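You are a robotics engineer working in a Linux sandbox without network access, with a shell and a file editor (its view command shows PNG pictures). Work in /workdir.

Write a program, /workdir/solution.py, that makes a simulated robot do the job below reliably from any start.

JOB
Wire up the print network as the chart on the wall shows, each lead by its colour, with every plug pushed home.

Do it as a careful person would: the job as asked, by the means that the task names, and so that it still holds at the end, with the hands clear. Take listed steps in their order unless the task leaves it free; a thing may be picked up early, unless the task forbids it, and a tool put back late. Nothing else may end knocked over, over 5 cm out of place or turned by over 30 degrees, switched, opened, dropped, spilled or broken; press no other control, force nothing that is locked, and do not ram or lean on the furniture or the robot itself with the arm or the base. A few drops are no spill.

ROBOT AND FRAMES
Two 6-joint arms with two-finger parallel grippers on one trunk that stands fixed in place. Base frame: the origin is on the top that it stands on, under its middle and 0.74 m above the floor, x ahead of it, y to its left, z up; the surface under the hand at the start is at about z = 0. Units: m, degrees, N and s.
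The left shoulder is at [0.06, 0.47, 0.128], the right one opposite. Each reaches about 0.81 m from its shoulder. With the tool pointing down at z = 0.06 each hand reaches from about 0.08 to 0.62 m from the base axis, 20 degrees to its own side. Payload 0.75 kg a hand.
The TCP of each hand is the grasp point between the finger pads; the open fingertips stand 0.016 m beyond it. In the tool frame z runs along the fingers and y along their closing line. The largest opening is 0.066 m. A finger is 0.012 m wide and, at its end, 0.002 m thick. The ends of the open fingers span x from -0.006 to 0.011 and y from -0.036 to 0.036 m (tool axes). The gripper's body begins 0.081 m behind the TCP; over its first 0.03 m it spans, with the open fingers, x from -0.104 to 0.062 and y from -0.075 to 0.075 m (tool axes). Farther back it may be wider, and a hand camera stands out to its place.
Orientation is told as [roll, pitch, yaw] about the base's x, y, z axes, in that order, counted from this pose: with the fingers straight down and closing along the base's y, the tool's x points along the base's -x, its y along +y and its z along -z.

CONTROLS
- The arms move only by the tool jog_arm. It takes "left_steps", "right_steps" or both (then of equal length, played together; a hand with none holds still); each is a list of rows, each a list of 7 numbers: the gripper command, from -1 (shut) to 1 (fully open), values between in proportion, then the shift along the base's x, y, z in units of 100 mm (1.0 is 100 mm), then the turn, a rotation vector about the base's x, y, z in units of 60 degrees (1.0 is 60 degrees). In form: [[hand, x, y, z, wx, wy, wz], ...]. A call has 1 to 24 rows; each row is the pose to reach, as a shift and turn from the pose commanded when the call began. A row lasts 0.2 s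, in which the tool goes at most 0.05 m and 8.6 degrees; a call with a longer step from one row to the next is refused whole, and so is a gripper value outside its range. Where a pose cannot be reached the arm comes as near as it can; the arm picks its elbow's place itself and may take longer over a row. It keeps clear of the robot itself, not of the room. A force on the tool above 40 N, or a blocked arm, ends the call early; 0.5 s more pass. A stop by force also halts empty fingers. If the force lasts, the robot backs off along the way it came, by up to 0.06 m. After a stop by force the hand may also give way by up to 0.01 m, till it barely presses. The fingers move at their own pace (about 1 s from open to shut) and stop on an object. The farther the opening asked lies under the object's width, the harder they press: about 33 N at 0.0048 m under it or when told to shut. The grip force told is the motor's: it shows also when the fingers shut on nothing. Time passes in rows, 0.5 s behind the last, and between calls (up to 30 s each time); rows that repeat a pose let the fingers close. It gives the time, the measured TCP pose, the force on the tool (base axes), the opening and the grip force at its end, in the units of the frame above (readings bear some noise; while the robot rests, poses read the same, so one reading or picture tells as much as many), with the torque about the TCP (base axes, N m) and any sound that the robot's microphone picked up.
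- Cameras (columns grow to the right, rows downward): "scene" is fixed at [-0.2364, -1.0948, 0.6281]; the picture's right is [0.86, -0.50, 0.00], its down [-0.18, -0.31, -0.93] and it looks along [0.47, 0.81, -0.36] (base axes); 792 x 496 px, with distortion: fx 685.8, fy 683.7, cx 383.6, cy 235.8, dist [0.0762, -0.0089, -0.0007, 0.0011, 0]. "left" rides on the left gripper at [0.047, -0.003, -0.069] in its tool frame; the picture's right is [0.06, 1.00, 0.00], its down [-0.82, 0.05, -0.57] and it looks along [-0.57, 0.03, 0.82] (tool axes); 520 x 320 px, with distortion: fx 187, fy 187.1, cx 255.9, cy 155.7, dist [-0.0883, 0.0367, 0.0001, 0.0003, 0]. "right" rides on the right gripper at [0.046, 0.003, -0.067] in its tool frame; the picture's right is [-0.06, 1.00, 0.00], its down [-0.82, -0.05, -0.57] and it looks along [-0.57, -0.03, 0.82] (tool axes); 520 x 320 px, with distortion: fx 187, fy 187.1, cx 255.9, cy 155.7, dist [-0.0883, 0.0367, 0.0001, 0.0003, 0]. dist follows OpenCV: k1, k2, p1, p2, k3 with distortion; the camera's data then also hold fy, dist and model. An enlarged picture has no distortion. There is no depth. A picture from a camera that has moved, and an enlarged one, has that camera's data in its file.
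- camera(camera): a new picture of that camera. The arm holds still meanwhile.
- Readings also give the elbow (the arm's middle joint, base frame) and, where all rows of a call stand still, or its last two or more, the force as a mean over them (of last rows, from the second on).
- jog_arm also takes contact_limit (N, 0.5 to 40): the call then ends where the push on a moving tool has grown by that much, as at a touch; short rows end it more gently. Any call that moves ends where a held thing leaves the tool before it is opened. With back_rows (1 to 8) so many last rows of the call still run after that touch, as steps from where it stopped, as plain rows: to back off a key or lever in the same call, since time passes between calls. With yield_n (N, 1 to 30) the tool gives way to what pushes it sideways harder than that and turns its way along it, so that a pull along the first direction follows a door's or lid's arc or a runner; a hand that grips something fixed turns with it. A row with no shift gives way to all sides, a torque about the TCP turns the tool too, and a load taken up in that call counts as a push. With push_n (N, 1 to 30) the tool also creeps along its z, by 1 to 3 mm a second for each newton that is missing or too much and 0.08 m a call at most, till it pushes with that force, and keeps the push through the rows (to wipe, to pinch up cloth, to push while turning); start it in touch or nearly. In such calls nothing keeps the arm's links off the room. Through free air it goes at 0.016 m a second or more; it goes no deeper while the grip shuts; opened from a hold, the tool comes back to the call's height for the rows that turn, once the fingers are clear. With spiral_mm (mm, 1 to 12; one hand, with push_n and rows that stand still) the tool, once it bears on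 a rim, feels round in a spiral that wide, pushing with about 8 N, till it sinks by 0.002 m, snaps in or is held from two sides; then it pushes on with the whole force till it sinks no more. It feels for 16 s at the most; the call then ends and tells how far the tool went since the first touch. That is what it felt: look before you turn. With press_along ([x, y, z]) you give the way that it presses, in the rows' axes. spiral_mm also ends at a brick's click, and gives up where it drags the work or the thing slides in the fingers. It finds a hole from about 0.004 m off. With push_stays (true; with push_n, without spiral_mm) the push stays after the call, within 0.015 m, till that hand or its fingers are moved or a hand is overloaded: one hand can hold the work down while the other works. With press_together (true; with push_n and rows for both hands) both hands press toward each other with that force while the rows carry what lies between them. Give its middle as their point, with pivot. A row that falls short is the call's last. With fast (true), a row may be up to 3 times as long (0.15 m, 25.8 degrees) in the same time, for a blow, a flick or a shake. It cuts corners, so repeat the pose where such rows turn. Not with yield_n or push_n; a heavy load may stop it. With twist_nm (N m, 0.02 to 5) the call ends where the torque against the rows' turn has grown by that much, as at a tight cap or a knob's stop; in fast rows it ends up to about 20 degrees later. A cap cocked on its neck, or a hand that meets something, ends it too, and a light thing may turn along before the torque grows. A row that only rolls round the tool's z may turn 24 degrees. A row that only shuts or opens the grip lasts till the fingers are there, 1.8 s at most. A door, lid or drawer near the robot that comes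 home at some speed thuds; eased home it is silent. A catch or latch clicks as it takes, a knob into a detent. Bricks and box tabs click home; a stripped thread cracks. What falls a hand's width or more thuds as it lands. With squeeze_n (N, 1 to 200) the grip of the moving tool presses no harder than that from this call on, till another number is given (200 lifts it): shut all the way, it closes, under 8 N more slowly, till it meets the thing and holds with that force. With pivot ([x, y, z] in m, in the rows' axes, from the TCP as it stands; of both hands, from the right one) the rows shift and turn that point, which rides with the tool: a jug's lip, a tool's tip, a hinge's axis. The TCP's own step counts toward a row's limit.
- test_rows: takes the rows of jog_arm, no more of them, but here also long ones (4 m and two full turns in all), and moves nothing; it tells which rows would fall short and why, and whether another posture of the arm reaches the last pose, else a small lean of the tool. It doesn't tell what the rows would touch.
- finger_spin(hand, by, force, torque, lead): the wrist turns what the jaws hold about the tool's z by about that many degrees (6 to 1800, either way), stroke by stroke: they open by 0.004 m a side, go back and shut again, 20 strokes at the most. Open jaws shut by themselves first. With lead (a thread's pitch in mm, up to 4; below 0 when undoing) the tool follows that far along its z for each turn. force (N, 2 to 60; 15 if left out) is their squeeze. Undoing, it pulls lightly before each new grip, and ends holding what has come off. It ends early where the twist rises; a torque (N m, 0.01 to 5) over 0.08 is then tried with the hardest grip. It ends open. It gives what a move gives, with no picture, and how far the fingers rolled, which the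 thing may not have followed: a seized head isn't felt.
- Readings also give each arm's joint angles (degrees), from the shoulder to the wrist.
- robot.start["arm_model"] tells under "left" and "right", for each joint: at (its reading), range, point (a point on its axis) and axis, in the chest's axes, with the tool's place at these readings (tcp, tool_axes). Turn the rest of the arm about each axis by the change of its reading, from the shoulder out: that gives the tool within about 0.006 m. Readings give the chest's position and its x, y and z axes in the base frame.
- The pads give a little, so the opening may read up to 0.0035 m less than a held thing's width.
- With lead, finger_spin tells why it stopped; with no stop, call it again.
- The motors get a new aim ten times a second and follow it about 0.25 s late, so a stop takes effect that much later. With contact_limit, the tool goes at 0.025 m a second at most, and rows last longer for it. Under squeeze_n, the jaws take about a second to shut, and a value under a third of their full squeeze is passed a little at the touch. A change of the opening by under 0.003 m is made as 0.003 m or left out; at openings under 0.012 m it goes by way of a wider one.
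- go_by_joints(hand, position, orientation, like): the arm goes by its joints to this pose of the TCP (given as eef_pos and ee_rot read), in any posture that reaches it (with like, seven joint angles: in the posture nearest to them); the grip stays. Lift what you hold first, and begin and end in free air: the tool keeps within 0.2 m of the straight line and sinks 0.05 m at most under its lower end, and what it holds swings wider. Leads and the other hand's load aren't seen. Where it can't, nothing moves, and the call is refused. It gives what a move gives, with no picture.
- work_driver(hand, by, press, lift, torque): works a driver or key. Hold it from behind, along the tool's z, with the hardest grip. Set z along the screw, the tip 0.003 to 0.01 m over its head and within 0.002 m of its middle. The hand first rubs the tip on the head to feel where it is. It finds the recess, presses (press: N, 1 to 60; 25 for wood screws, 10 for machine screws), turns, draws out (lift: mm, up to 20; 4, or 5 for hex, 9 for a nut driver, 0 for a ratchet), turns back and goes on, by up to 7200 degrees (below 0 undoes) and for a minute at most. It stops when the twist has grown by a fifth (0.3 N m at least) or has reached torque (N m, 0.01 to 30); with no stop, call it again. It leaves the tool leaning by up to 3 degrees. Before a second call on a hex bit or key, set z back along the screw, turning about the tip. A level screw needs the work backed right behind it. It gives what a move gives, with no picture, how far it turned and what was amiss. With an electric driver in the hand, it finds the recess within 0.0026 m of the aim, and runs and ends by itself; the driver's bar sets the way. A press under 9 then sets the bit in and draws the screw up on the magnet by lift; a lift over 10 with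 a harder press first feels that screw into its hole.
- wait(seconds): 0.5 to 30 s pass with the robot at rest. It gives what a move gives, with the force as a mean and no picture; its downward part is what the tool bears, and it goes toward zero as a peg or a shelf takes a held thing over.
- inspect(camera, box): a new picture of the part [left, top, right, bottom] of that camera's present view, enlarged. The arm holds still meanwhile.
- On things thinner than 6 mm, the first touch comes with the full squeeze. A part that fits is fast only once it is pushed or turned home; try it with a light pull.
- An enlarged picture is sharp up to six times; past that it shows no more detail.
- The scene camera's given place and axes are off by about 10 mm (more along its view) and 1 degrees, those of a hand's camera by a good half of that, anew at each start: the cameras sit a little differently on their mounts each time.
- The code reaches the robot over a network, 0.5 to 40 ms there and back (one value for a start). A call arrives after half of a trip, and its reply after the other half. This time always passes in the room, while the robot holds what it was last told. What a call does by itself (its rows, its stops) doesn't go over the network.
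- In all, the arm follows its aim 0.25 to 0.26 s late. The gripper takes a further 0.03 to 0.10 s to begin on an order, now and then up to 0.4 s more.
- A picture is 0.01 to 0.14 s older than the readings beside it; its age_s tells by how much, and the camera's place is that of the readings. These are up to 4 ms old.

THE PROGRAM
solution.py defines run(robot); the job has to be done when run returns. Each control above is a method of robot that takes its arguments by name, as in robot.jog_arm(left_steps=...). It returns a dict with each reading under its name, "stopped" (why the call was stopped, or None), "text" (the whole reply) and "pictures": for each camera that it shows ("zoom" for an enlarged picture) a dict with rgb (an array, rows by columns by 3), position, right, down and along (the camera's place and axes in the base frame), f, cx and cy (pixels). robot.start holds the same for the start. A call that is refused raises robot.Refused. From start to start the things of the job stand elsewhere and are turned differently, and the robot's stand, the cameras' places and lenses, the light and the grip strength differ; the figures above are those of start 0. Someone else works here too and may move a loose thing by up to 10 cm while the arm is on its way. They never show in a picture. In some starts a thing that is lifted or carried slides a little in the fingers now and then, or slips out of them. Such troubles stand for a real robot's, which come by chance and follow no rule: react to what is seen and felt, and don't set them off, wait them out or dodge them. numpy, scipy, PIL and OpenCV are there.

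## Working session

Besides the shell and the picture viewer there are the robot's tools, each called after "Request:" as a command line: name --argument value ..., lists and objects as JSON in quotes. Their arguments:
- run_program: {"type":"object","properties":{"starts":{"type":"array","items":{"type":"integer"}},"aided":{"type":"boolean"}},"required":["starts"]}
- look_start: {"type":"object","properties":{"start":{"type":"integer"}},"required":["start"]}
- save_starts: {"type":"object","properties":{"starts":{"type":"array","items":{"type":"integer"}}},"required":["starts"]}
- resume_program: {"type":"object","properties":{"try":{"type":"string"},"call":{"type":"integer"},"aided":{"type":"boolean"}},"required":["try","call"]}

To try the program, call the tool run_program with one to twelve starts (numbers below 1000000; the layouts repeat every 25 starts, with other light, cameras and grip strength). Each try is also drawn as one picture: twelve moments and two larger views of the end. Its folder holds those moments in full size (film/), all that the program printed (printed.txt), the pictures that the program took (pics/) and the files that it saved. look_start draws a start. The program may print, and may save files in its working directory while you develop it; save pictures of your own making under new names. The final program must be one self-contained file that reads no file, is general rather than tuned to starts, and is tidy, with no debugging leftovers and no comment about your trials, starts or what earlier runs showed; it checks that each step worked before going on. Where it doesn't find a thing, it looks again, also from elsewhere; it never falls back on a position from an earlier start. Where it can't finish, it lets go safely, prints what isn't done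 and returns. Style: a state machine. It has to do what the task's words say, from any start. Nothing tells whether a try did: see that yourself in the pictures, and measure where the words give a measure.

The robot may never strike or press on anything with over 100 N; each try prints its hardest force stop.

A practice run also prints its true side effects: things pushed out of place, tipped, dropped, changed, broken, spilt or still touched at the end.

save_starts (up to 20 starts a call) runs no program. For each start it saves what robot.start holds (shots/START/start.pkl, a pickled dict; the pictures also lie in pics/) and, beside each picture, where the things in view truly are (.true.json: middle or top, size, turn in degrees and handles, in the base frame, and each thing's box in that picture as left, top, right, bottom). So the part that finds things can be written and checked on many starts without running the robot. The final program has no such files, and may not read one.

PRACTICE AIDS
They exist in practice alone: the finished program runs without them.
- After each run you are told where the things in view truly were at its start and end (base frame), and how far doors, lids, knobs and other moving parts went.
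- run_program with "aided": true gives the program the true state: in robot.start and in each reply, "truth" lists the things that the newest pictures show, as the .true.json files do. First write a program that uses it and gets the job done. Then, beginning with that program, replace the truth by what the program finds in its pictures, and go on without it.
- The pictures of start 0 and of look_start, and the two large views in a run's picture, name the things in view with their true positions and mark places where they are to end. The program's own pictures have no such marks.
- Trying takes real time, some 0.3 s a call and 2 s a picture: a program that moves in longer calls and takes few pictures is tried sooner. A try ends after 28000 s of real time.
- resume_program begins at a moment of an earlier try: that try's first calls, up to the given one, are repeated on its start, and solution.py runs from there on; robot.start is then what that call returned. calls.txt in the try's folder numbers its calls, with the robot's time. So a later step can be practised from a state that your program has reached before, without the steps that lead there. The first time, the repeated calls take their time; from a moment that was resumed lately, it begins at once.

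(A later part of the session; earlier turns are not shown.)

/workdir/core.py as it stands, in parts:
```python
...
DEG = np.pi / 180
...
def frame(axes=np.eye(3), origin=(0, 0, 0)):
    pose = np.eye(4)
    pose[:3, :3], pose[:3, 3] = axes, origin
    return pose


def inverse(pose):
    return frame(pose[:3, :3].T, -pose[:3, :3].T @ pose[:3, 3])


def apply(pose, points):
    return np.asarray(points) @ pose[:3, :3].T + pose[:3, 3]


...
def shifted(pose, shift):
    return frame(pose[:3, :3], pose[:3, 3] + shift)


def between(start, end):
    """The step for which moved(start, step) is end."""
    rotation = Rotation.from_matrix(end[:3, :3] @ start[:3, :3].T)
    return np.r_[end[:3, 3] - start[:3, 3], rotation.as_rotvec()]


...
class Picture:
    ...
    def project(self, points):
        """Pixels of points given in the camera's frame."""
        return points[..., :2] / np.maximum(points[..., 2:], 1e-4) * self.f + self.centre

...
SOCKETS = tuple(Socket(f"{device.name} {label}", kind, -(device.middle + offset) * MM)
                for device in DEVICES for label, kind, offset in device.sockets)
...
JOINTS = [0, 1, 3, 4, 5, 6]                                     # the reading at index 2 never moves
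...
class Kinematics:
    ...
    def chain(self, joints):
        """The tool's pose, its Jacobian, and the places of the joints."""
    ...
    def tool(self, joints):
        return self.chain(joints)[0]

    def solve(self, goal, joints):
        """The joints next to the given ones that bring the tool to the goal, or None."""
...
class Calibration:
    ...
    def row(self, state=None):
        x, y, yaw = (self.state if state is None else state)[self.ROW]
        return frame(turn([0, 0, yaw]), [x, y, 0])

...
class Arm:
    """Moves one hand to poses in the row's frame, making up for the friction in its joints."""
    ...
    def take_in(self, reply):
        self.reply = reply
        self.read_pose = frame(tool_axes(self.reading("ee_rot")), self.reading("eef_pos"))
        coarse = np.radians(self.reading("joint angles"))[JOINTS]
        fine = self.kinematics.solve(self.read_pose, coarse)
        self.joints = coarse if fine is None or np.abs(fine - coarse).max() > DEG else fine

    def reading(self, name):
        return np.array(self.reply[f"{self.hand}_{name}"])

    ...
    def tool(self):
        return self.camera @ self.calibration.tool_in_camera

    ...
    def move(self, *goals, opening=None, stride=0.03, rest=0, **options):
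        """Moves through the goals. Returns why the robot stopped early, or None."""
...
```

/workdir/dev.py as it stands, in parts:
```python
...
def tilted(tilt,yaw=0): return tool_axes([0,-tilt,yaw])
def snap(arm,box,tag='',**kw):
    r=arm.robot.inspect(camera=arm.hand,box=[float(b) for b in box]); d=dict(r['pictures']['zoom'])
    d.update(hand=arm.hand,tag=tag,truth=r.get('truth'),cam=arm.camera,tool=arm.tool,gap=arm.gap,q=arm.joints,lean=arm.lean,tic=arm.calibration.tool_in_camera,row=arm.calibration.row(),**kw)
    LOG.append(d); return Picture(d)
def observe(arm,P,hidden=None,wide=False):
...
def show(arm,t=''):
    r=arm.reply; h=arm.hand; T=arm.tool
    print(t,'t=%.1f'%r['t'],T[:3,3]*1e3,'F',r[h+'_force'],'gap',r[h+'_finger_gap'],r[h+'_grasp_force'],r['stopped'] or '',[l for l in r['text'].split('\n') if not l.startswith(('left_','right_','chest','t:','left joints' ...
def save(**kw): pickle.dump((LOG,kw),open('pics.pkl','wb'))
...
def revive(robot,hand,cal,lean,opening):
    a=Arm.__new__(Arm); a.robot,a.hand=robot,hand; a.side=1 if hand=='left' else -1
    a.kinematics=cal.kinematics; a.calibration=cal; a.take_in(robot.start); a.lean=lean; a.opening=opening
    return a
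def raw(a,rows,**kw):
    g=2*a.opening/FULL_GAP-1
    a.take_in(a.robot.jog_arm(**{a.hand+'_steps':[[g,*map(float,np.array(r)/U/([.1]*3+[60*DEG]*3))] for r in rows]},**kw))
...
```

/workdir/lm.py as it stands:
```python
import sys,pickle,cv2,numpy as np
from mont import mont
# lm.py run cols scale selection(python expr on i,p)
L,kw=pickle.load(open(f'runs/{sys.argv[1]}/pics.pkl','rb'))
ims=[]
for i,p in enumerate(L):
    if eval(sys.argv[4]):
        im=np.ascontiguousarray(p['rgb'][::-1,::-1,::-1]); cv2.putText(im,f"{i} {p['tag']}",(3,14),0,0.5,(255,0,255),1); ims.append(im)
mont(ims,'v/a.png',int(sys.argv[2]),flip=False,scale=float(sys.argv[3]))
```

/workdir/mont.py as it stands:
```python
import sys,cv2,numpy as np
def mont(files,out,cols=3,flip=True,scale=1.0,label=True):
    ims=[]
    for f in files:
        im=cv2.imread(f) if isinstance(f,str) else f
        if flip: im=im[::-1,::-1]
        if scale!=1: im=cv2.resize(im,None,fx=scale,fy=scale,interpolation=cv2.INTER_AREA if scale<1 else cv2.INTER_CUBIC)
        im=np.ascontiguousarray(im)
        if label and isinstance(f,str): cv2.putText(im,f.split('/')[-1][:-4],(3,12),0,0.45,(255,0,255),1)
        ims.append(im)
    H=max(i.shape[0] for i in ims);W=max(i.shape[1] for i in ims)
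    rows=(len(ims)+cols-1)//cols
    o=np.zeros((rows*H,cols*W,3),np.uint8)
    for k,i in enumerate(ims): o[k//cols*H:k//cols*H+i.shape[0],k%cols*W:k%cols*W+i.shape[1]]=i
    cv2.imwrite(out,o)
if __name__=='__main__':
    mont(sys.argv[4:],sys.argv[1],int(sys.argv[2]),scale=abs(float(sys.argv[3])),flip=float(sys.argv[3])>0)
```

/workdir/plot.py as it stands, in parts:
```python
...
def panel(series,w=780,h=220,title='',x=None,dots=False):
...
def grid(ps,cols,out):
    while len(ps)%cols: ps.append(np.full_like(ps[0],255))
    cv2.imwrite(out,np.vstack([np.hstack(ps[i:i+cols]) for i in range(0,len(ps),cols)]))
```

Request:
resume_program --try "008_start0" --call 29 --aided true

```text
start 0: the program ran to its end; ended at 69 s after 11 calls; force stops 2, the hardest at 40 N; side effects: net yellow lead b is still touched; picture: runs/012_start0/film.png
truly, at the start (base frame, m): black usb lead middle [0.216, 0.343, 0.003]; black usb plug middle [0.313, 0.411, 0.006], turned -69.0 degrees; black usb plug middle [0.333, 0.36, 0.006], turned -69.0 degrees; blue network lead middle [0.147, 0.187, 0.003]; blue network plug middle [0.263, 0.214, 0.007], turned -90.0 degrees; blue network plug middle [0.263, 0.16, 0.007], turned -90.0 degrees; yellow network lead middle [0.258, 0.095, 0.003]; yellow network plug middle [0.367, 0.146, 0.007], turned -78.0 degrees; yellow network plug middle [0.378, 0.093, 0.007], turned -78.0 degrees; green network lead middle [0.255, -0.026, 0.004]; green network plug middle [0.363, 0.011, 0.007], turned -87.0 degrees; green network plug middle [0.374, -0.015, 0.007], turned -72.0 degrees; grey usb lead middle [0.262, -0.089, 0.003]; grey usb plug middle [0.379, -0.101, 0.006], turned -106.0 degrees; grey usb plug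 middle [0.362, -0.152, 0.006], turned -109.0 degrees; red power lead middle [0.203, -0.208, 0.003]
truly, at the end (base frame, m): black usb lead middle [0.216, 0.343, 0.003]; blue network lead middle [0.147, 0.187, 0.003]; yellow network lead middle [0.245, 0.121, 0.009]; yellow network plug middle [0.368, 0.147, 0.007], turned -86.0 degrees; yellow network plug middle [0.354, 0.104, 0.04], turned -89.0 degrees; green network lead middle [0.255, -0.026, 0.004]; green network plug middle [0.363, 0.011, 0.007], turned -87.0 degrees; green network plug middle [0.374, -0.015, 0.007], turned -72.0 degrees; grey usb lead middle [0.262, -0.089, 0.003]; grey usb plug middle [0.379, -0.101, 0.006], turned -106.0 degrees; grey usb plug middle [0.362, -0.152, 0.006], turned -109.0 degrees; red power lead middle [0.203, -0.208, 0.003]; red power plug middle [0.321, -0.213, 0.007], turned -105.0 degrees; red power plug middle [0.307, -0.265, 0.007], turned -105.0 degrees; orange power lead middle [0.276, -0.301, 0.003]; orange power plug middle [0.389, -0.344, 0.007], turned -129.0 degrees
[-38.  54.  56.]
 t=26.6 [-36.9   56.11  55.2 ] F [-4.4, 7.5, 1.6] gap 0.0138 33.0  []
 t=35.6 [-26.14  54.13  54.67] F [0.7, 0.1, 0.4] gap 0.0138 33.1 stopped in row 3 (left hand): it sank and bears again, or is held from two sides; the commanded pose is now the measured one ['the left tool went since the first touch: [0.0063, 0.001, -0.0006]', 'stopped in row 3 (left hand): it sank and bears again, or is held from two sides; the commanded pose is now the measured one']
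10 t=40.1 [-25.8   53.76  55.1 ] F [-15.4, 13.6, 6.5] gap 0.0138 33.2  []
[-14.65, 13.86, 5.35]
20 t=41.6 [-25.23  53.22  54.3 ] F [0.8, 0.0, 0.5] gap 0.0138 33.5 stopped in row 5 (left hand): the force on the tool passed its limit at 40 N (the readings are from after the stop); the commanded pose is now the measured one ['stops so far: 1, the hardest at 40 N', 'stopped in row 5 (left hand): the force on the tool passed its limit at 40 N (the readings are from after the stop); the commanded pose is now the measured one']
[-22.66, 21.4, 9.56]
30 t=43.1 [-24.52  52.4   53.84] F [2.4, -6.2, 3.9] gap 0.0141 32.9 stopped in row 5 (left hand): the force on the tool passed its limit at 40 N (the readings are from after the stop); the commanded pose is now the measured one ['stops so far: 2, the hardest at 40 N', 'stopped in row 5 (left hand): the force on the tool passed its limit at 40 N (the readings are from after the stop); the commanded pose is now the measured one']
[-14.12, 14.14, 4.5]
 t=60.6 [-23.58  52.4   53.98] F [-15.4, 14.2, 2.4] gap 0.0141 32.6  ['the left tool went since the first touch: [0.0008, -0.0001, -0.0001]', 'stops so far: 2, the hardest at 40 N']
  obs l 494 [-0.18 -0.03  0.01 -0.12 -0.02 -0.05] chi 0.9 sd [0.48 0.52 0.45 0.16 0.18 0.17]
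-3 t=62.9 [-24.13  53.15  53.17] F [9.0, -11.2, -2.2] gap 0.0138 32.9  ['stops so far: 2, the hardest at 40 N']
-6 t=65.0 [-24.62  53.47  53.06] F [11.6, -15.2, -1.9] gap 0.0138 33.0  ['stops so far: 2, the hardest at 40 N']
-10 t=67.1 [-25.32  53.88  53.56] F [16.2, -17.1, -5.3] gap 0.0138 33.5  ['stops so far: 2, the hardest at 40 N']
-15 t=69.2 [-67.02  57.42  49.69] F [5.0, -8.8, -3.8] gap 0.0138 32.9  ['stops so far: 2, the hardest at 40 N']
```

```bash
cd /workdir && cat > solution.py <<'E'
import sys; sys.path.insert(0,'/workdir')
from dev import *
def run(robot):
    rng=np.random.default_rng(1); D=[]
    a=Arm(robot,'right'); a.move(inverse(a.calibration.row())@frame(tilted(10),[0.33,-0.35,0.17]))
    a=Arm(robot,'left'); K=a.kinematics; C=[a.read_pose]
    def to(G,t,n=1,hold=0):
        d=between(C[0],G); rows=[[1,*(d*k/n/([.1]*3+[60*DEG]*3))] for k in list(range(1,n+1))+[n]*hold]
        a.take_in(robot.jog_arm(left_steps=np.array(rows).tolist())); C[0]=G
        D.append((t,K.solve(G,a.joints),a.joints,np.r_[a.reading('force'),a.reading('torque')],a.reading('joint angles')[JOINTS],a.reply['t']))
    for p in ([0.36,0.10,0.10],[0.45,-0.02,0.18],[0.36,0.38,0.12]):
        G=frame(tilted(30),p); to(G,'go',n=12); q=K.solve(G,a.joints)
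        for amp,n in ((2,8),(0.6,8)):
            for i in range(n): to(K.tool(q+rng.choice([-1,1],6)*rng.uniform(.5,1,6)*amp*DEG),'rnd',n=3)
        d=np.array([1,1,-1,1,1,1])*0.15*DEG
        for k in list(range(-8,14)): to(K.tool(q+d*k),'ramp',n=2 if k==-8 else 1)
    pickle.dump((D,K),open('d.pkl','wb'))
E
```

```text
(no output)
```

Request:
run_program --starts '[0,6]'

```text
start 0: the program crashed; ended at 43 s after 41 calls; force stops 0; side effects: none; picture: runs/013_start0/film.png
truly, at the start (base frame, m): black usb lead middle [0.216, 0.343, 0.003]; black usb plug middle [0.313, 0.411, 0.006], turned -69.0 degrees; black usb plug middle [0.333, 0.36, 0.006], turned -69.0 degrees; blue network lead middle [0.147, 0.187, 0.003]; blue network plug middle [0.263, 0.214, 0.007], turned -90.0 degrees; blue network plug middle [0.263, 0.16, 0.007], turned -90.0 degrees; yellow network lead middle [0.258, 0.095, 0.003]; yellow network plug middle [0.367, 0.146, 0.007], turned -78.0 degrees; yellow network plug middle [0.378, 0.093, 0.007], turned -78.0 degrees; green network lead middle [0.255, -0.026, 0.004]; green network plug middle [0.363, 0.011, 0.007], turned -87.0 degrees; green network plug middle [0.374, -0.015, 0.007], turned -72.0 degrees; grey usb lead middle [0.262, -0.089, 0.003]; grey usb plug middle [0.379, -0.101, 0.006], turned -106.0 degrees; grey usb plug middle [0.362, -0.152, 0.006], turned -109.0 degrees; red power lead middle [0.203, -0.208, 0.003]
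truly, at the end (base frame, m): black usb lead middle [0.216, 0.343, 0.003]; black usb plug middle [0.313, 0.411, 0.006], turned -69.0 degrees; black usb plug middle [0.333, 0.36, 0.006], turned -69.0 degrees; blue network lead middle [0.147, 0.187, 0.003]; blue network plug middle [0.263, 0.214, 0.007], turned -90.0 degrees; blue network plug middle [0.263, 0.16, 0.007], turned -90.0 degrees; yellow network lead middle [0.258, 0.095, 0.003]; yellow network plug middle [0.367, 0.146, 0.007], turned -78.0 degrees; yellow network plug middle [0.378, 0.093, 0.007], turned -78.0 degrees; green network lead middle [0.255, -0.026, 0.004]; green network plug middle [0.363, 0.011, 0.007], turned -87.0 degrees; green network plug middle [0.374, -0.015, 0.007], turned -72.0 degrees; grey usb lead middle [0.262, -0.089, 0.003]; grey usb plug middle [0.379, -0.101, 0.006], turned -106.0 degrees; grey usb plug middle [0.362, -0.152, 0.006], turned -109.0 degrees; red power lead middle [0.203, -0.208, 0.003]
Traceback (most recent call last):
  File "solution.py", line 14, in run
    for i in range(n): to(K.tool(q+rng.choice([-1,1],6)*rng.uniform(.5,1,6)*amp*DEG),'rnd',n=3)
                                 ~^~~~~~~~~~~~~~~~~~~~~~~~~~~~~~~~~~~~~~~~~~~~~~~~~
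TypeError: unsupported operand type(s) for +: 'NoneType' and 'float'

start 6: the program crashed; ended at 41 s after 41 calls; force stops 0; side effects: none; picture: runs/013_start6/film.png
truly, at the start (base frame, m): black usb lead middle [0.359, 0.342, 0.003]; black usb plug middle [0.464, 0.397, 0.006], turned -76.0 degrees; black usb plug middle [0.477, 0.344, 0.006], turned -76.0 degrees; blue network lead middle [0.324, 0.209, 0.003]; blue network plug middle [0.423, 0.276, 0.007], turned -69.0 degrees; blue network plug middle [0.442, 0.226, 0.007], turned -69.0 degrees; yellow network lead middle [0.352, 0.107, 0.003]; yellow network plug middle [0.472, 0.109, 0.007], turned -102.0 degrees; yellow network plug middle [0.46, 0.056, 0.007], turned -102.0 degrees; green network lead middle [0.369, -0.041, 0.003]; green network plug middle [0.478, 0.006, 0.007], turned -78.0 degrees; green network plug middle [0.489, -0.047, 0.007], turned -78.0 degrees; grey usb lead middle [0.261, -0.129, 0.003]; grey usb plug middle [0.37, -0.084, 0.006], turned -81.0 degrees; grey usb plug middle [0.378, -0.137, 0.006], turned -81.0 degrees; red power lead middle [0.361, -0.207, 0.003]
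truly, at the end (base frame, m): black usb lead middle [0.359, 0.342, 0.003]; blue network lead middle [0.324, 0.209, 0.003]; blue network plug middle [0.423, 0.276, 0.007], turned -69.0 degrees; blue network plug middle [0.442, 0.226, 0.007], turned -69.0 degrees; yellow network lead middle [0.352, 0.107, 0.003]; yellow network plug middle [0.472, 0.109, 0.007], turned -102.0 degrees; yellow network plug middle [0.46, 0.056, 0.007], turned -102.0 degrees; green network lead middle [0.369, -0.041, 0.003]; green network plug middle [0.478, 0.006, 0.007], turned -78.0 degrees; green network plug middle [0.489, -0.047, 0.007], turned -78.0 degrees; grey usb lead middle [0.261, -0.129, 0.003]; grey usb plug middle [0.37, -0.084, 0.006], turned -81.0 degrees; grey usb plug middle [0.378, -0.137, 0.006], turned -81.0 degrees; red power lead middle [0.361, -0.207, 0.003]; red power plug middle [0.479, -0.204, 0.007], turned -102.0 degrees; red power plug middle [0.468, -0.257, 0.007], turned -102.0 degrees
Traceback (most recent call last):
  File "solution.py", line 14, in run
    for i in range(n): to(K.tool(q+rng.choice([-1,1],6)*rng.uniform(.5,1,6)*amp*DEG),'rnd',n=3)
                                 ~^~~~~~~~~~~~~~~~~~~~~~~~~~~~~~~~~~~~~~~~~~~~~~~~~
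TypeError: unsupported operand type(s) for +: 'NoneType' and 'float'
```

```bash
cd /workdir && sed -i 's/\[0.45,-0.02,0.18\]/[0.36,0.0,0.13]/' solution.py
```

```text
(no output)
```

Request:
run_program --starts '[0,6]'

```text
start 0: the program ran to its end; ended at 115 s after 118 calls; force stops 0; side effects: none; picture: runs/014_start0/film.png
truly, at the start (base frame, m): black usb lead middle [0.216, 0.343, 0.003]; black usb plug middle [0.313, 0.411, 0.006], turned -69.0 degrees; black usb plug middle [0.333, 0.36, 0.006], turned -69.0 degrees; blue network lead middle [0.147, 0.187, 0.003]; blue network plug middle [0.263, 0.214, 0.007], turned -90.0 degrees; blue network plug middle [0.263, 0.16, 0.007], turned -90.0 degrees; yellow network lead middle [0.258, 0.095, 0.003]; yellow network plug middle [0.367, 0.146, 0.007], turned -78.0 degrees; yellow network plug middle [0.378, 0.093, 0.007], turned -78.0 degrees; green network lead middle [0.255, -0.026, 0.004]; green network plug middle [0.363, 0.011, 0.007], turned -87.0 degrees; green network plug middle [0.374, -0.015, 0.007], turned -72.0 degrees; grey usb lead middle [0.262, -0.089, 0.003]; grey usb plug middle [0.379, -0.101, 0.006], turned -106.0 degrees; grey usb plug middle [0.362, -0.152, 0.006], turned -109.0 degrees; red power lead middle [0.203, -0.208, 0.003]
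truly, at the end (base frame, m): black usb lead middle [0.216, 0.343, 0.003]; black usb plug middle [0.313, 0.411, 0.006], turned -69.0 degrees; black usb plug middle [0.333, 0.36, 0.006], turned -69.0 degrees; blue network lead middle [0.147, 0.187, 0.003]; blue network plug middle [0.263, 0.214, 0.007], turned -90.0 degrees; blue network plug middle [0.263, 0.16, 0.007], turned -90.0 degrees; yellow network lead middle [0.258, 0.095, 0.003]; yellow network plug middle [0.367, 0.146, 0.007], turned -78.0 degrees; yellow network plug middle [0.378, 0.093, 0.007], turned -78.0 degrees; green network lead middle [0.255, -0.026, 0.004]; green network plug middle [0.363, 0.011, 0.007], turned -87.0 degrees; green network plug middle [0.374, -0.015, 0.007], turned -72.0 degrees; grey usb lead middle [0.262, -0.089, 0.003]; grey usb plug middle [0.379, -0.101, 0.006], turned -106.0 degrees; grey usb plug middle [0.362, -0.152, 0.006], turned -109.0 degrees; red power lead middle [0.203, -0.208, 0.003]

start 6: the program ran to its end; ended at 112 s after 118 calls; force stops 0; side effects: none; picture: runs/014_start6/film.png
truly, at the start (base frame, m): black usb lead middle [0.359, 0.342, 0.003]; black usb plug middle [0.464, 0.397, 0.006], turned -76.0 degrees; black usb plug middle [0.477, 0.344, 0.006], turned -76.0 degrees; blue network lead middle [0.324, 0.209, 0.003]; blue network plug middle [0.423, 0.276, 0.007], turned -69.0 degrees; blue network plug middle [0.442, 0.226, 0.007], turned -69.0 degrees; yellow network lead middle [0.352, 0.107, 0.003]; yellow network plug middle [0.472, 0.109, 0.007], turned -102.0 degrees; yellow network plug middle [0.46, 0.056, 0.007], turned -102.0 degrees; green network lead middle [0.369, -0.041, 0.003];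 green network plug middle [0.478, 0.006, 0.007], turned -78.0 degrees; green network plug middle [0.489, -0.047, 0.007], turned -78.0 degrees; grey usb lead middle [0.261, -0.129, 0.003]; grey usb plug middle [0.37, -0.084, 0.006], turned -81.0 degrees; grey usb plug middle [0.378, -0.137, 0.006], turned -81.0 degrees; red power lead middle [0.361, -0.207, 0.003]
truly, at the end (base frame, m): black usb lead middle [0.359, 0.342, 0.003]; blue network lead middle [0.324, 0.209, 0.003]; blue network plug middle [0.423, 0.276, 0.007], turned -69.0 degrees; blue network plug middle [0.442, 0.226, 0.007], turned -69.0 degrees; yellow network lead middle [0.352, 0.107, 0.003]; yellow network plug middle [0.472, 0.109, 0.007], turned -102.0 degrees; yellow network plug middle [0.46, 0.056, 0.007], turned -102.0 degrees; green network lead middle [0.369, -0.041, 0.003]; green network plug middle [0.478, 0.006, 0.007], turned -78.0 degrees; green network plug middle [0.489, -0.047, 0.007], turned -78.0 degrees; grey usb lead middle [0.261, -0.129, 0.003]; grey usb plug middle [0.37, -0.084, 0.006], turned -81.0 degrees; grey usb plug middle [0.378, -0.137, 0.006], turned -81.0 degrees; red power lead middle [0.361, -0.207, 0.003]; red power plug middle [0.479, -0.204, 0.007], turned -102.0 degrees; red power plug middle [0.468, -0.257, 0.007], turned -102.0 degrees
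```

```bash
cd /workdir && cat > t6.py <<'E'
from core import *
import pickle,plot
np.set_printoptions(precision=2,suppress=True,linewidth=170)
ps=[]
for s in (0,6):
    D,K=pickle.load(open(f'runs/014_start{s}/d.pkl','rb'))
    E=np.array([d[1]-d[2] for d in D]); tau=np.array([K.chain(d[2])[1].T@d[3] for d in D]); Q=np.array([d[2] for d in D]); QC=np.array([d[1] for d in D]); raw=np.array([d[4] for d in D])
    post=np.cumsum([d[0]=='go' for d in D])-1; A0=np.eye(3)[post]
    for j in range(6):
        A=np.c_[E[:,j],A0]; c=np.linalg.lstsq(A,-tau[:,j],rcond=None)[0]; print(s,j,c,'res',np.std(A@c+tau[:,j]).round(3),'raw-ik',np.std(raw[:,j]-Q[:,j]/DEG).round(3))
        if s==0: ps.append(plot.panel([E[:,j]/DEG,-tau[:,j]/c[0]/DEG],title=f'{j} cmd-meas, tau/k',h=170))
        else: ps.append(plot.panel([E[:,j]/DEG,-tau[:,j]/c[0]/DEG],title=f'{j} start 6',h=170))
plot.grid([ps[i+k*6] for i in range(6) for k in range(2)],2,'v/a.png')
E
python3 t6.py
```

```text
0 0 [60.94  0.24  0.47 -0.84] res 0.598 raw-ik 0.043
0 1 [26.73 -0.78 -0.73 -0.89] res 0.693 raw-ik 0.041
0 2 [190.68   3.41   4.95   1.23] res 1.256 raw-ik 0.061
0 3 [-3.52 -0.07 -0.05 -0.14] res 0.185 raw-ik 0.058
0 4 [-72.79   0.16   0.36  -0.48] res 1.084 raw-ik 0.057
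0 5 [0.18 0.01 0.01 0.  ] res 0.044 raw-ik 0.069
6 0 [109.2    0.26   0.66  -0.99] res 0.615 raw-ik 0.039
6 1 [26.   -0.74 -0.79 -0.8 ] res 0.725 raw-ik 0.042
6 2 [243.32   4.1    5.21   1.92] res 1.178 raw-ik 0.053
6 3 [-3.09 -0.1  -0.09 -0.11] res 0.194 raw-ik 0.065
6 4 [-80.4    0.25   0.27  -0.14] res 1.228 raw-ik 0.056
6 5 [ 3.27  0.02  0.02 -0.12] res 0.044 raw-ik 0.07
```

View /workdir/v/a.png

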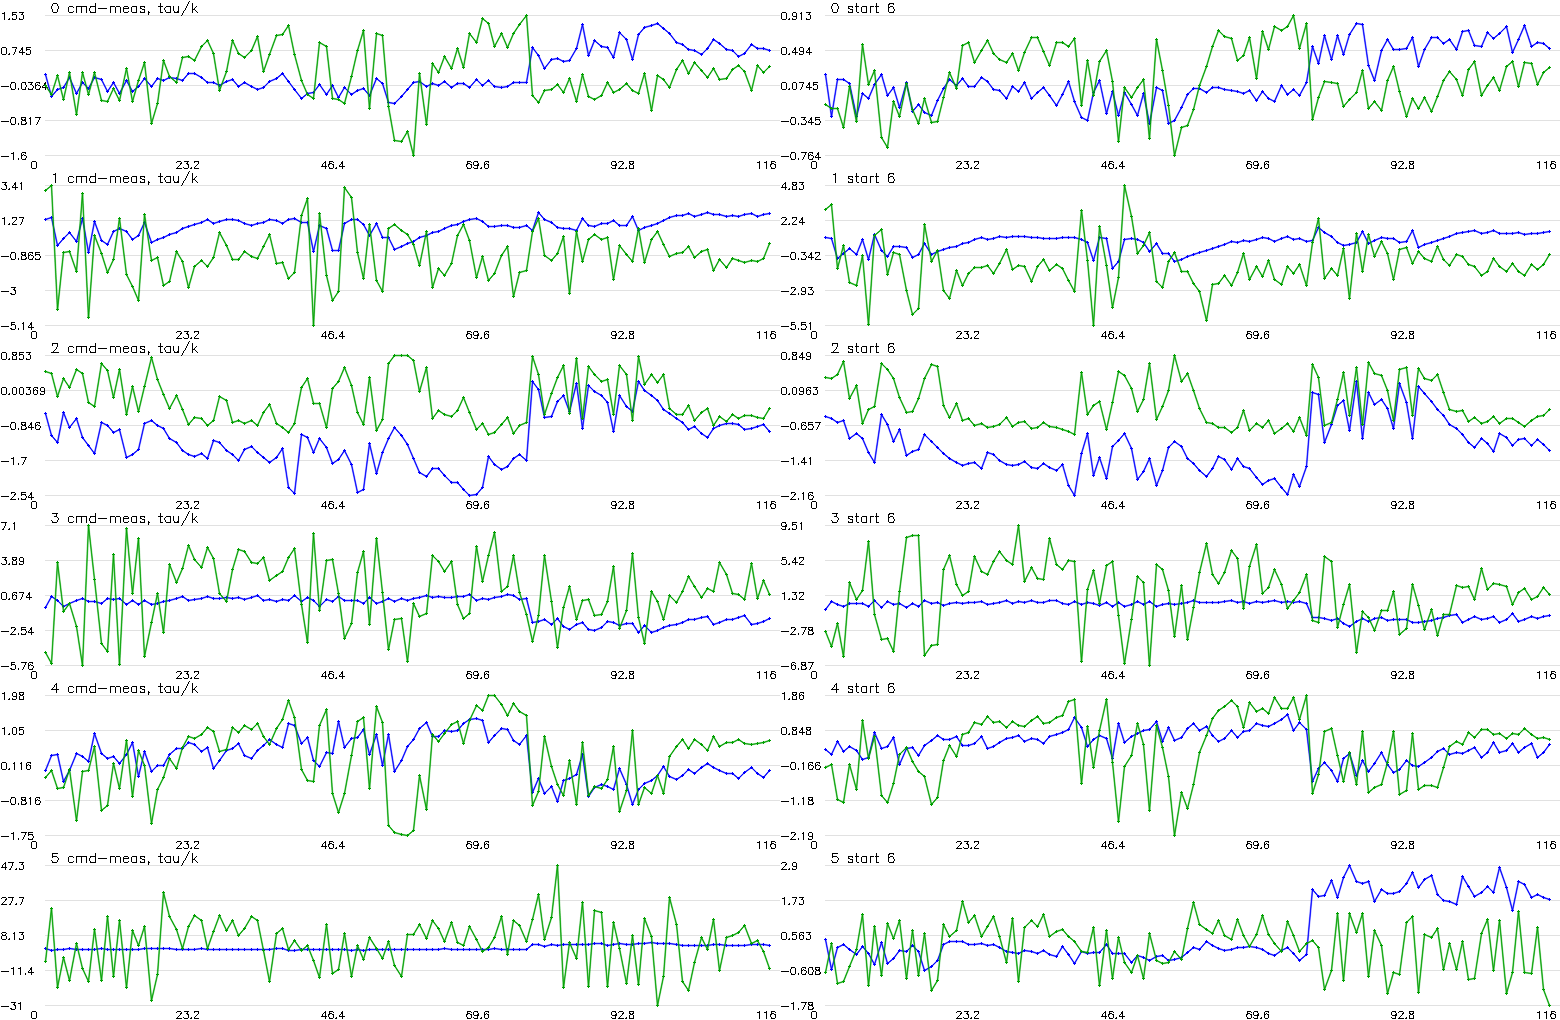

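View /workdir/v/a.png

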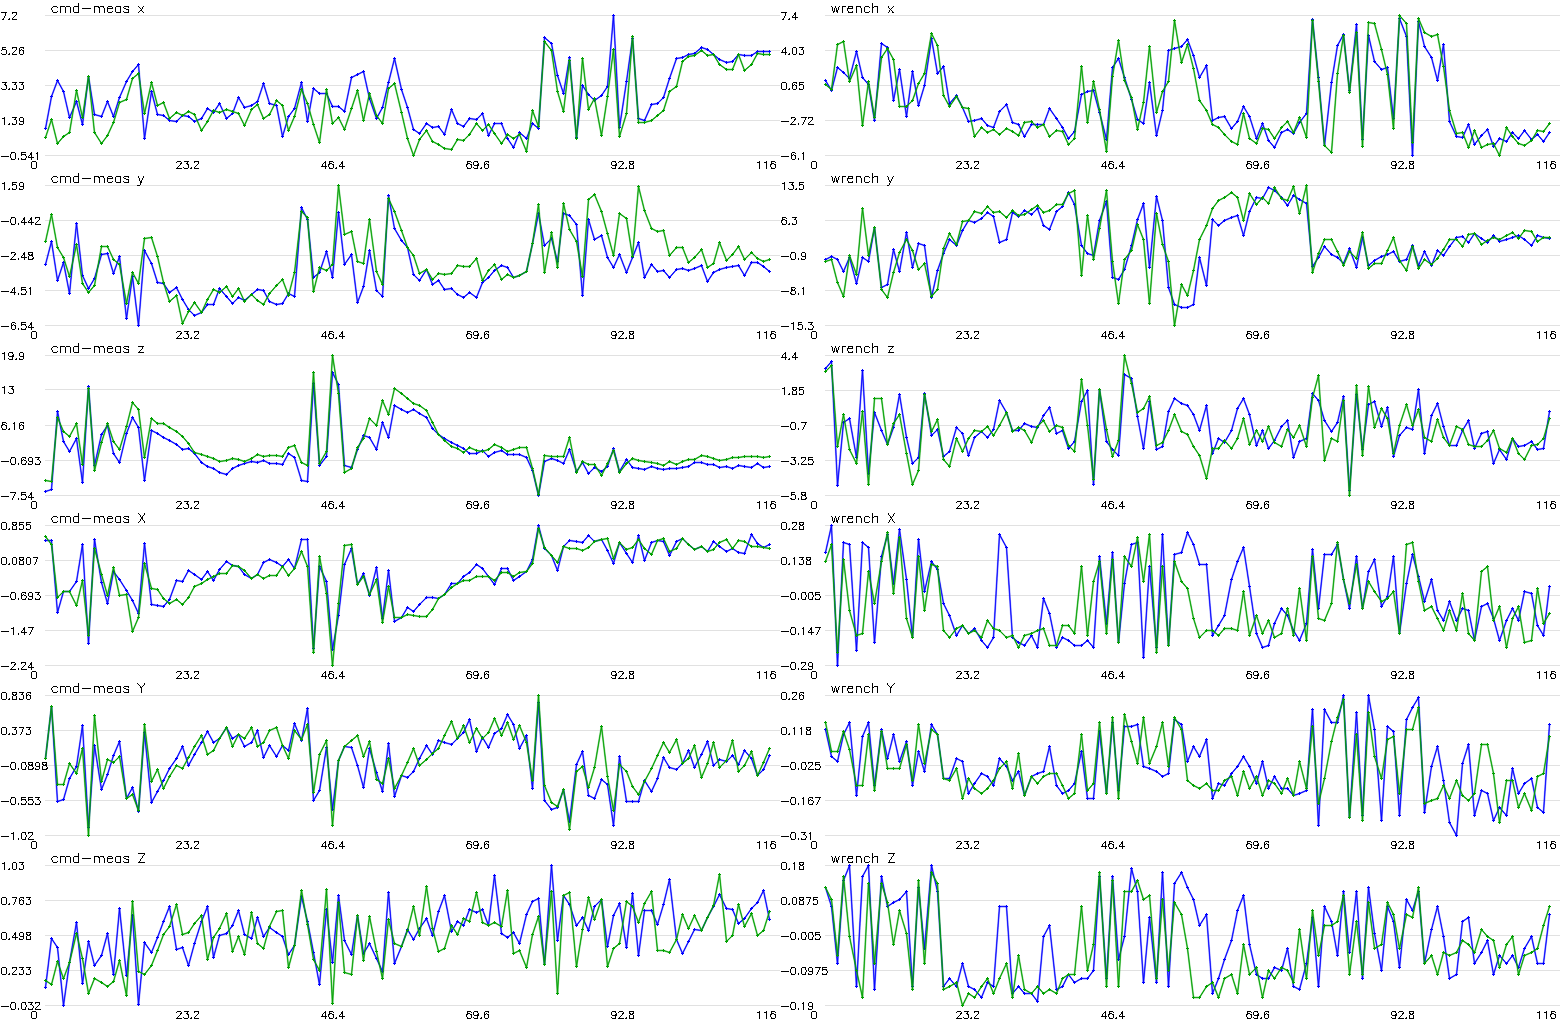

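```bash
cd /workdir && cat > solution.py <<'E'
import sys; sys.path.insert(0,'/workdir')
from dev import *
def run(robot):
    _,kw=pickle.load(open('/workdir/runs/008_start0/pics.pkl','rb'))
    a=revive(robot,'left',kw['L'],kw['lean'],0); K=a.kinematics
    hold=frame(tilted(30),[-0.005,0,0.011])
    S=SOCKETS[4].pose; G=shifted(S@hold,[-0.030-0.003,0,0])
    a.move(G,stride=0.005)
    raw(a,[[0]*6]*3,push_n=12,spiral_mm=4,press_along=[1,0,0]); show(a)
    C=[a.read_pose]; q0=a.joints; D=[]
    def to(G,t):
        d=between(C[0],G)*U; raw(a,[d*k/3 for k in (1,2,3,3,3)]); C[0]=G
        w=np.r_[a.reading('force'),a.reading('torque')]
        D.append((K.solve(G,a.joints),a.joints,w)); print(t,(D[-1][0]-a.joints)/DEG,w,a.tool[:3,3]*1e3,a.reply['stopped'] or '',[l for l in a.reply['text'].split('\n') if 'ound' in l or 'lick' in l])
    base=np.array([0,1.5,-0.8,0,0,0])*DEG
    to(K.tool(q0+base),'b')
    for j,amp in enumerate((1.5,1,0.7,2,2,2)):
        for s in (1,2,-1):
            to(K.tool(q0+base+np.eye(6)[j]*s*amp*DEG),f'{j} {s}')
            if a.reply['stopped']: return
    pickle.dump((D,K),open('d.pkl','wb'))
E
```

```text
(no output)
```

Request:
resume_program --try "008_start0" --call 29

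```text
start 0: the program ran to its end; ended at 65 s after 21 calls; force stops 0; side effects: net yellow lead b is still touched; picture: runs/015_start0/film.png
truly, at the start (base frame, m): black usb lead middle [0.216, 0.343, 0.003]; black usb plug middle [0.313, 0.411, 0.006], turned -69.0 degrees; black usb plug middle [0.333, 0.36, 0.006], turned -69.0 degrees; blue network lead middle [0.147, 0.187, 0.003]; blue network plug middle [0.263, 0.214, 0.007], turned -90.0 degrees; blue network plug middle [0.263, 0.16, 0.007], turned -90.0 degrees; yellow network lead middle [0.258, 0.095, 0.003]; yellow network plug middle [0.367, 0.146, 0.007], turned -78.0 degrees; yellow network plug middle [0.378, 0.093, 0.007], turned -78.0 degrees; green network lead middle [0.255, -0.026, 0.004]; green network plug middle [0.363, 0.011, 0.007], turned -87.0 degrees; green network plug middle [0.374, -0.015, 0.007], turned -72.0 degrees; grey usb lead middle [0.262, -0.089, 0.003]; grey usb plug middle [0.379, -0.101, 0.006], turned -106.0 degrees; grey usb plug middle [0.362, -0.152, 0.006], turned -109.0 degrees; red power lead middle [0.203, -0.208, 0.003]
truly, at the end (base frame, m): black usb lead middle [0.216, 0.343, 0.003]; blue network lead middle [0.147, 0.187, 0.003]; yellow network lead middle [0.269, 0.103, 0.009]; yellow network plug middle [0.367, 0.147, 0.007], turned -86.0 degrees; yellow network plug middle [0.395, 0.1, 0.041], turned -89.0 degrees; green network lead middle [0.255, -0.026, 0.004]; green network plug middle [0.363, 0.011, 0.007], turned -87.0 degrees; green network plug middle [0.374, -0.015, 0.007], turned -72.0 degrees; grey usb lead middle [0.262, -0.089, 0.003]; grey usb plug middle [0.379, -0.101, 0.006], turned -106.0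 degrees; grey usb plug middle [0.362, -0.152, 0.006], turned -109.0 degrees; red power lead middle [0.203, -0.208, 0.003]; red power plug middle [0.321, -0.213, 0.007], turned -105.0 degrees; red power plug middle [0.307, -0.265, 0.007], turned -105.0 degrees; orange power lead middle [0.276, -0.301, 0.003]; orange power plug middle [0.389, -0.344, 0.007], turned -129.0 degrees
 t=35.6 [-26.14  54.13  54.67] F [0.7, 0.1, 0.4] gap 0.0138 33.1 stopped in row 3 (left hand): it sank and bears again, or is held from two sides; the commanded pose is now the measured one ['the left tool went since the first touch: [0.0063, 0.001, -0.0006]', 'stopped in row 3 (left hand): it sank and bears again, or is held from two sides; the commanded pose is now the measured one']
b [-0.09  1.21 -0.28 -0.07 -0.69 -0.56] [-12.1   14.1   10.9   -0.23  -0.2    0.07] [-26.07  53.72  54.66]  []
0 1 [ 1.36  1.12 -0.14 -0.03 -0.88 -0.69] [-10.1   15.9   10.2   -0.12  -0.29   0.13] [-26.07  53.62  54.56]  []
0 2 [ 2.76  0.98  0.04  0.18 -1.19 -0.99] [-4.4  14.1  10.4  -0.15 -0.13  0.27] [-26.08  53.42  54.55]  []
0 -1 [-1.56  1.01  0.02 -0.33 -0.95 -0.75] [-14.5    9.1   14.8    0.38  -0.16   0.34] [-25.88  53.4   54.17]  []
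1 1 [-0.17  1.77  0.09  0.08 -0.99 -1.19] [-14.    16.    17.9   -0.15  -0.18   0.15] [-25.68  53.12  52.96]  []
1 2 [-0.25  2.65  0.08  0.33 -1.03 -1.39] [-17.2   19.7   24.9    0.06  -0.06   0.34] [-25.78  53.14  52.15]  []
1 -1 [-0.15 -0.29  0.09 -0.01 -0.96 -0.96] [-2.2   0.    5.1   0.24  0.26  0.24] [-25.78  53.12  52.36]  []
2 1 [-0.13  0.85  0.51  0.1  -0.61 -1.08] [-2.7   2.1  11.2   0.1   0.06  0.24] [-25.87  53.33  52.27]  []
2 2 [-0.18  1.04  0.74  0.53 -0.07 -1.25] [ 1.   -3.4  12.6  -0.03  0.04  0.24] [-26.04  53.56  52.06]  []
2 -1 [-0.11  0.9  -0.94 -0.04 -0.58 -0.88] [-11.9   14.1    6.4   -0.07   0.01   0.03] [-26.17  53.43  52.27]  []
3 1 [ 0.2   1.   -0.17  0.94 -0.42 -0.3 ] [-5.9   6.2  11.8   0.32 -0.14  0.09] [-26.07  53.48  52.41]  []
3 2 [ 0.71  1.06  0.08  1.14 -0.3   0.1 ] [-3.2   8.   10.6   0.15 -0.36 -0.08] [-25.99  53.39  52.27]  []
3 -1 [-0.45  0.62 -0.18 -1.11 -0.9  -2.05] [-9.6   9.5   5.7  -0.6   0.21  0.18] [-26.47  53.17  51.24]  []
4 1 [-0.35  0.55  0.12  0.36  0.7  -1.08] [ 0.9   1.   -2.5  -0.56  0.   -0.2 ] [-26.49  53.44  51.45]  []
4 2 [-0.43  0.36  0.53  0.3   1.65  0.32] [ 6.5  -7.7  -2.2  -0.62  0.1  -0.4 ] [-26.93  54.74  51.63]  []
4 -1 [-0.1   0.76 -0.3  -0.24 -2.41 -1.08] [-14.5   12.8   14.8    0.57  -0.09   0.47] [-26.67  53.22  50.58]  []
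5 1 [-0.16  0.71 -0.24 -0.1  -0.49  0.07] [-7.9   9.3   6.4  -0.06 -0.02 -0.05] [-26.67  53.02  50.58]  []
5 2 [-0.2   0.68 -0.23  0.02 -0.49  0.8 ] [-4.9   5.1   6.2   0.37  0.24  0.09] [-26.67  52.82  50.57]  []
5 -1 [-0.17  0.69 -0.25 -0.04 -0.55 -3.19] [-7.9   7.4   9.2  -0.3  -0.06  0.32] [-26.67  53.23  50.48]  []
```

```bash
cd /workdir && cat > t6.py <<'E'
from core import *
import pickle,plot
np.set_printoptions(precision=2,suppress=True,linewidth=170)
D,K=pickle.load(open('runs/015_start0/d.pkl','rb'))
E=np.array([d[0]-d[1] for d in D]); tau=np.array([K.chain(d[1])[1].T@d[2] for d in D]); ps=[]
for j in range(6):
    A=np.c_[E[:,j],np.ones(len(E))]; c=np.linalg.lstsq(A,-tau[:,j],rcond=None)[0]; print(j,c,np.std(A@c+tau[:,j]).round(2))
    ps.append(plot.panel([-tau[:,j]],x=E[:,j]/DEG,dots=True,title=str(j),w=500,h=260))
plot.grid(ps,3,'v/a.png'); print(K.chain(D[0][1])[1], D[0][1]/DEG)
E
python3 t6.py
```

```text
0 [68.19  0.15] 0.38
1 [208.32   0.69] 1.51
2 [288.5   -0.19] 0.97
3 [51.03 -0.08] 0.25
4 [95.71 -0.7 ] 0.98
5 [9.49 0.01] 0.07
[[-0.37 -0.04 -0.17 -0.13 -0.04  0.  ]
 [-0.33  0.06  0.27 -0.04  0.19  0.  ]
 [-0.   -0.49 -0.31 -0.07 -0.02  0.  ]
 [ 0.    0.84  0.84 -0.47  0.85 -0.47]
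 [ 0.    0.54  0.54  0.74  0.25 -0.01]
 [-1.    0.   -0.    0.48  0.46  0.88]] [ 57.36  24.59  93.88 -31.59  50.24  73.06]
```

View /workdir/v/a.png

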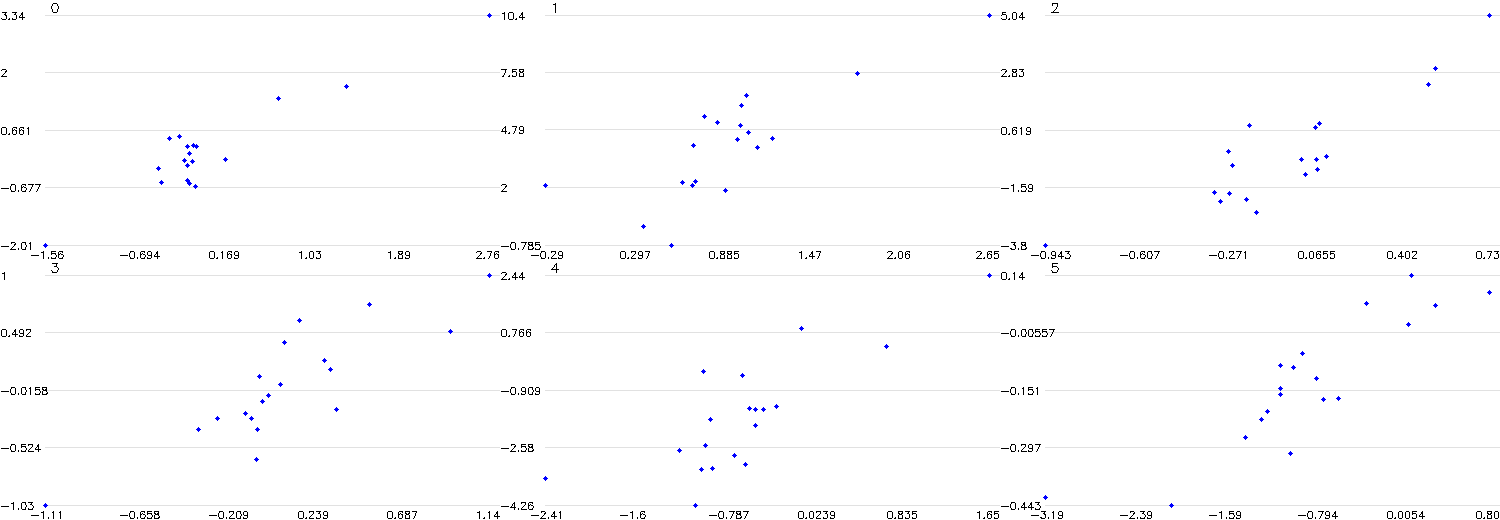

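```bash
cd /workdir && cat >> dev.py <<'E'
KP=np.array([68,230,260,50,90,10.])
def sounds(a): return [l for l in a.reply['text'].split('\n') if not l.startswith(('left_','right_','chest','t:','left joints','right joints'))]
E
cat > solution.py <<'E'
import sys; sys.path.insert(0,'/workdir')
from dev import *
def run(robot):
    _,kw=pickle.load(open('/workdir/runs/008_start0/pics.pkl','rb'))
    a=revive(robot,'left',kw['L'],kw['lean'],0); K=a.kinematics
    hold=frame(tilted(30),[-0.005,0,0.011])
    S=SOCKETS[4].pose; G=shifted(S@hold,[-0.030-0.003,0,0])
    a.move(G,stride=0.005)
    raw(a,[[0]*6]*3,push_n=12,spiral_mm=4,press_along=[1,0,0]); show(a); observe(a,snap(a,[150,50,370,185],'in'))
    C=[a.read_pose]; q0=a.joints; D=[]
    def to(G,t):
        d=between(C[0],G)*U; raw(a,[d*k/3 for k in (1,2,3,3,3)]); C[0]=G
        w=np.r_[a.reading('force'),a.reading('torque')]
        print(t,(K.solve(G,a.joints)-a.joints)/DEG,w,a.tool[:3,3]*1e3,sounds(a))
    for f in (5,10,15,20,25,30,34,15,0,-4,-8,0):
        J=K.chain(a.joints)[1]
        to(K.tool(a.joints+J.T@[f,0,0,0,0,0]/KP),f)
        if f in (20,34): observe(a,snap(a,[150,50,370,185],'in'))
        if a.reply['stopped']: break
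    a.lean*=0
    a.move(opening=0.028); show(a);observe(a,snap(a,[150,50,370,185],'open'))
    a.move(shifted(a.tool,[-0.04,0,0.05])); a.move(frame(tilted(10,60),[-0.085,-0.02,0.10]),opening=0.066,rest=1); show(a)
    P=snap(a,[0,0,520,320],'side'); c=P.project(apply(inverse(a.camera),S[:3,3]+[-0.01,0,0])); c=(c-P.centre)*187/P.f+[255.9,155.7]
    snap(a,[c[0]-52,c[1]-32,c[0]+52,c[1]+32],'side')
    save()
E
```

```text
(no output)
```

Request:
resume_program --try "008_start0" --call 29

```text
start 0: the program ran to its end; ended at 49 s after 15 calls; force stops 0; side effects: none; picture: runs/016_start0/film.png
truly, at the start (base frame, m): black usb lead middle [0.216, 0.343, 0.003]; black usb plug middle [0.313, 0.411, 0.006], turned -69.0 degrees; black usb plug middle [0.333, 0.36, 0.006], turned -69.0 degrees; blue network lead middle [0.147, 0.187, 0.003]; blue network plug middle [0.263, 0.214, 0.007], turned -90.0 degrees; blue network plug middle [0.263, 0.16, 0.007], turned -90.0 degrees; yellow network lead middle [0.258, 0.095, 0.003]; yellow network plug middle [0.367, 0.146, 0.007], turned -78.0 degrees; yellow network plug middle [0.378, 0.093, 0.007], turned -78.0 degrees; green network lead middle [0.255, -0.026, 0.004]; green network plug middle [0.363, 0.011, 0.007], turned -87.0 degrees; green network plug middle [0.374, -0.015, 0.007], turned -72.0 degrees; grey usb lead middle [0.262, -0.089, 0.003]; grey usb plug middle [0.379, -0.101, 0.006], turned -106.0 degrees; grey usb plug middle [0.362, -0.152, 0.006], turned -109.0 degrees; red power lead middle [0.203, -0.208, 0.003]
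truly, at the end (base frame, m): black usb lead middle [0.216, 0.343, 0.003]; blue network lead middle [0.147, 0.187, 0.003]; yellow network lead middle [0.27, 0.104, 0.013]; yellow network plug middle [0.367, 0.147, 0.007], turned -86.0 degrees; yellow network plug middle [0.397, 0.101, 0.045], turned -90.0 degrees; green network lead middle [0.255, -0.026, 0.004]; green network plug middle [0.363, 0.011, 0.007], turned -87.0 degrees; green network plug middle [0.374, -0.015, 0.007], turned -72.0 degrees; grey usb lead middle [0.262, -0.089, 0.003]; grey usb plug middle [0.379, -0.101, 0.006], turned -106.0 degrees; grey usb plug middle [0.362, -0.152, 0.006], turned -109.0 degrees; red power lead middle [0.203, -0.208, 0.003]; red power plug middle [0.321, -0.213, 0.007], turned -105.0 degrees; red power plug middle [0.307, -0.265, 0.007], turned -105.0 degrees; orange power lead middle [0.276, -0.301, 0.003]; orange power plug middle [0.389, -0.344, 0.007], turned -129.0 degrees
 t=35.6 [-26.14  54.13  54.67] F [0.7, 0.1, 0.4] gap 0.0138 33.1 stopped in row 3 (left hand): it sank and bears again, or is held from two sides; the commanded pose is now the measured one ['the left tool went since the first touch: [0.0063, 0.001, -0.0006]', 'stopped in row 3 (left hand): it sank and bears again, or is held from two sides; the commanded pose is now the measured one']
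  obs l 515 [-0.05 -0.17 -0.05 -0.08  0.01 -0.  ] chi 0.3 sd [0.45 0.49 0.44 0.16 0.18 0.16]
5 [-1.55 -0.02 -0.22 -0.76 -0.09  0.11] [-7.5   2.4  -1.   -0.2  -0.1  -0.13] [-26.19  53.9   54.71] []
10 [-3.13 -0.09 -0.37 -1.49 -0.29  0.01] [-12.9    1.7    0.2   -0.07   0.33   0.14] [-26.19  53.9   54.81] []
15 [-4.67 -0.15 -0.6  -2.09 -0.35 -0.08] [-16.5    1.9   -3.    -0.23   0.44  -0.03] [-25.79  54.    54.81] []
20 [-6.2  -0.22 -0.72 -2.89 -0.41  0.  ] [-20.9   -0.1    3.4    0.17   0.55   0.3 ] [-25.08  53.71  54.91] []
  obs l 516 [ 0.1   0.22 -0.27  0.06 -0.01  0.04] chi 6.5 sd [0.23 0.16 0.22 0.08 0.13 0.08]
25 [-7.74 -0.31 -0.9  -3.67 -0.68  0.15] [ 0.2  -0.5   0.7  -0.08  0.01 -0.08] [-24.28  54.31  54.35] ['stops so far: 1', 'stopped in row 5 (left hand): the arm was blocked; the commanded pose is now the measured one']
 t=44.3 [-24.35  54.03  54.37] F [0.2, 0.6, -1.3] gap 0.0278 0.0  ['stops so far: 1']
  obs l 513 [-0.15  0.09  0.19 -0.04  0.01 -0.03] chi 2.4 sd [0.23 0.19 0.29 0.07 0.12 0.07]
 t=48.8 [-83.06 -19.8  100.36] F [-6.7, 12.9, -2.4] gap 0.0659 0.1  ['stops so far: 1']
```

```bash
cd /workdir && python3 lm.py 016_start0 3 1 'True'
```

```text
(no output)
```

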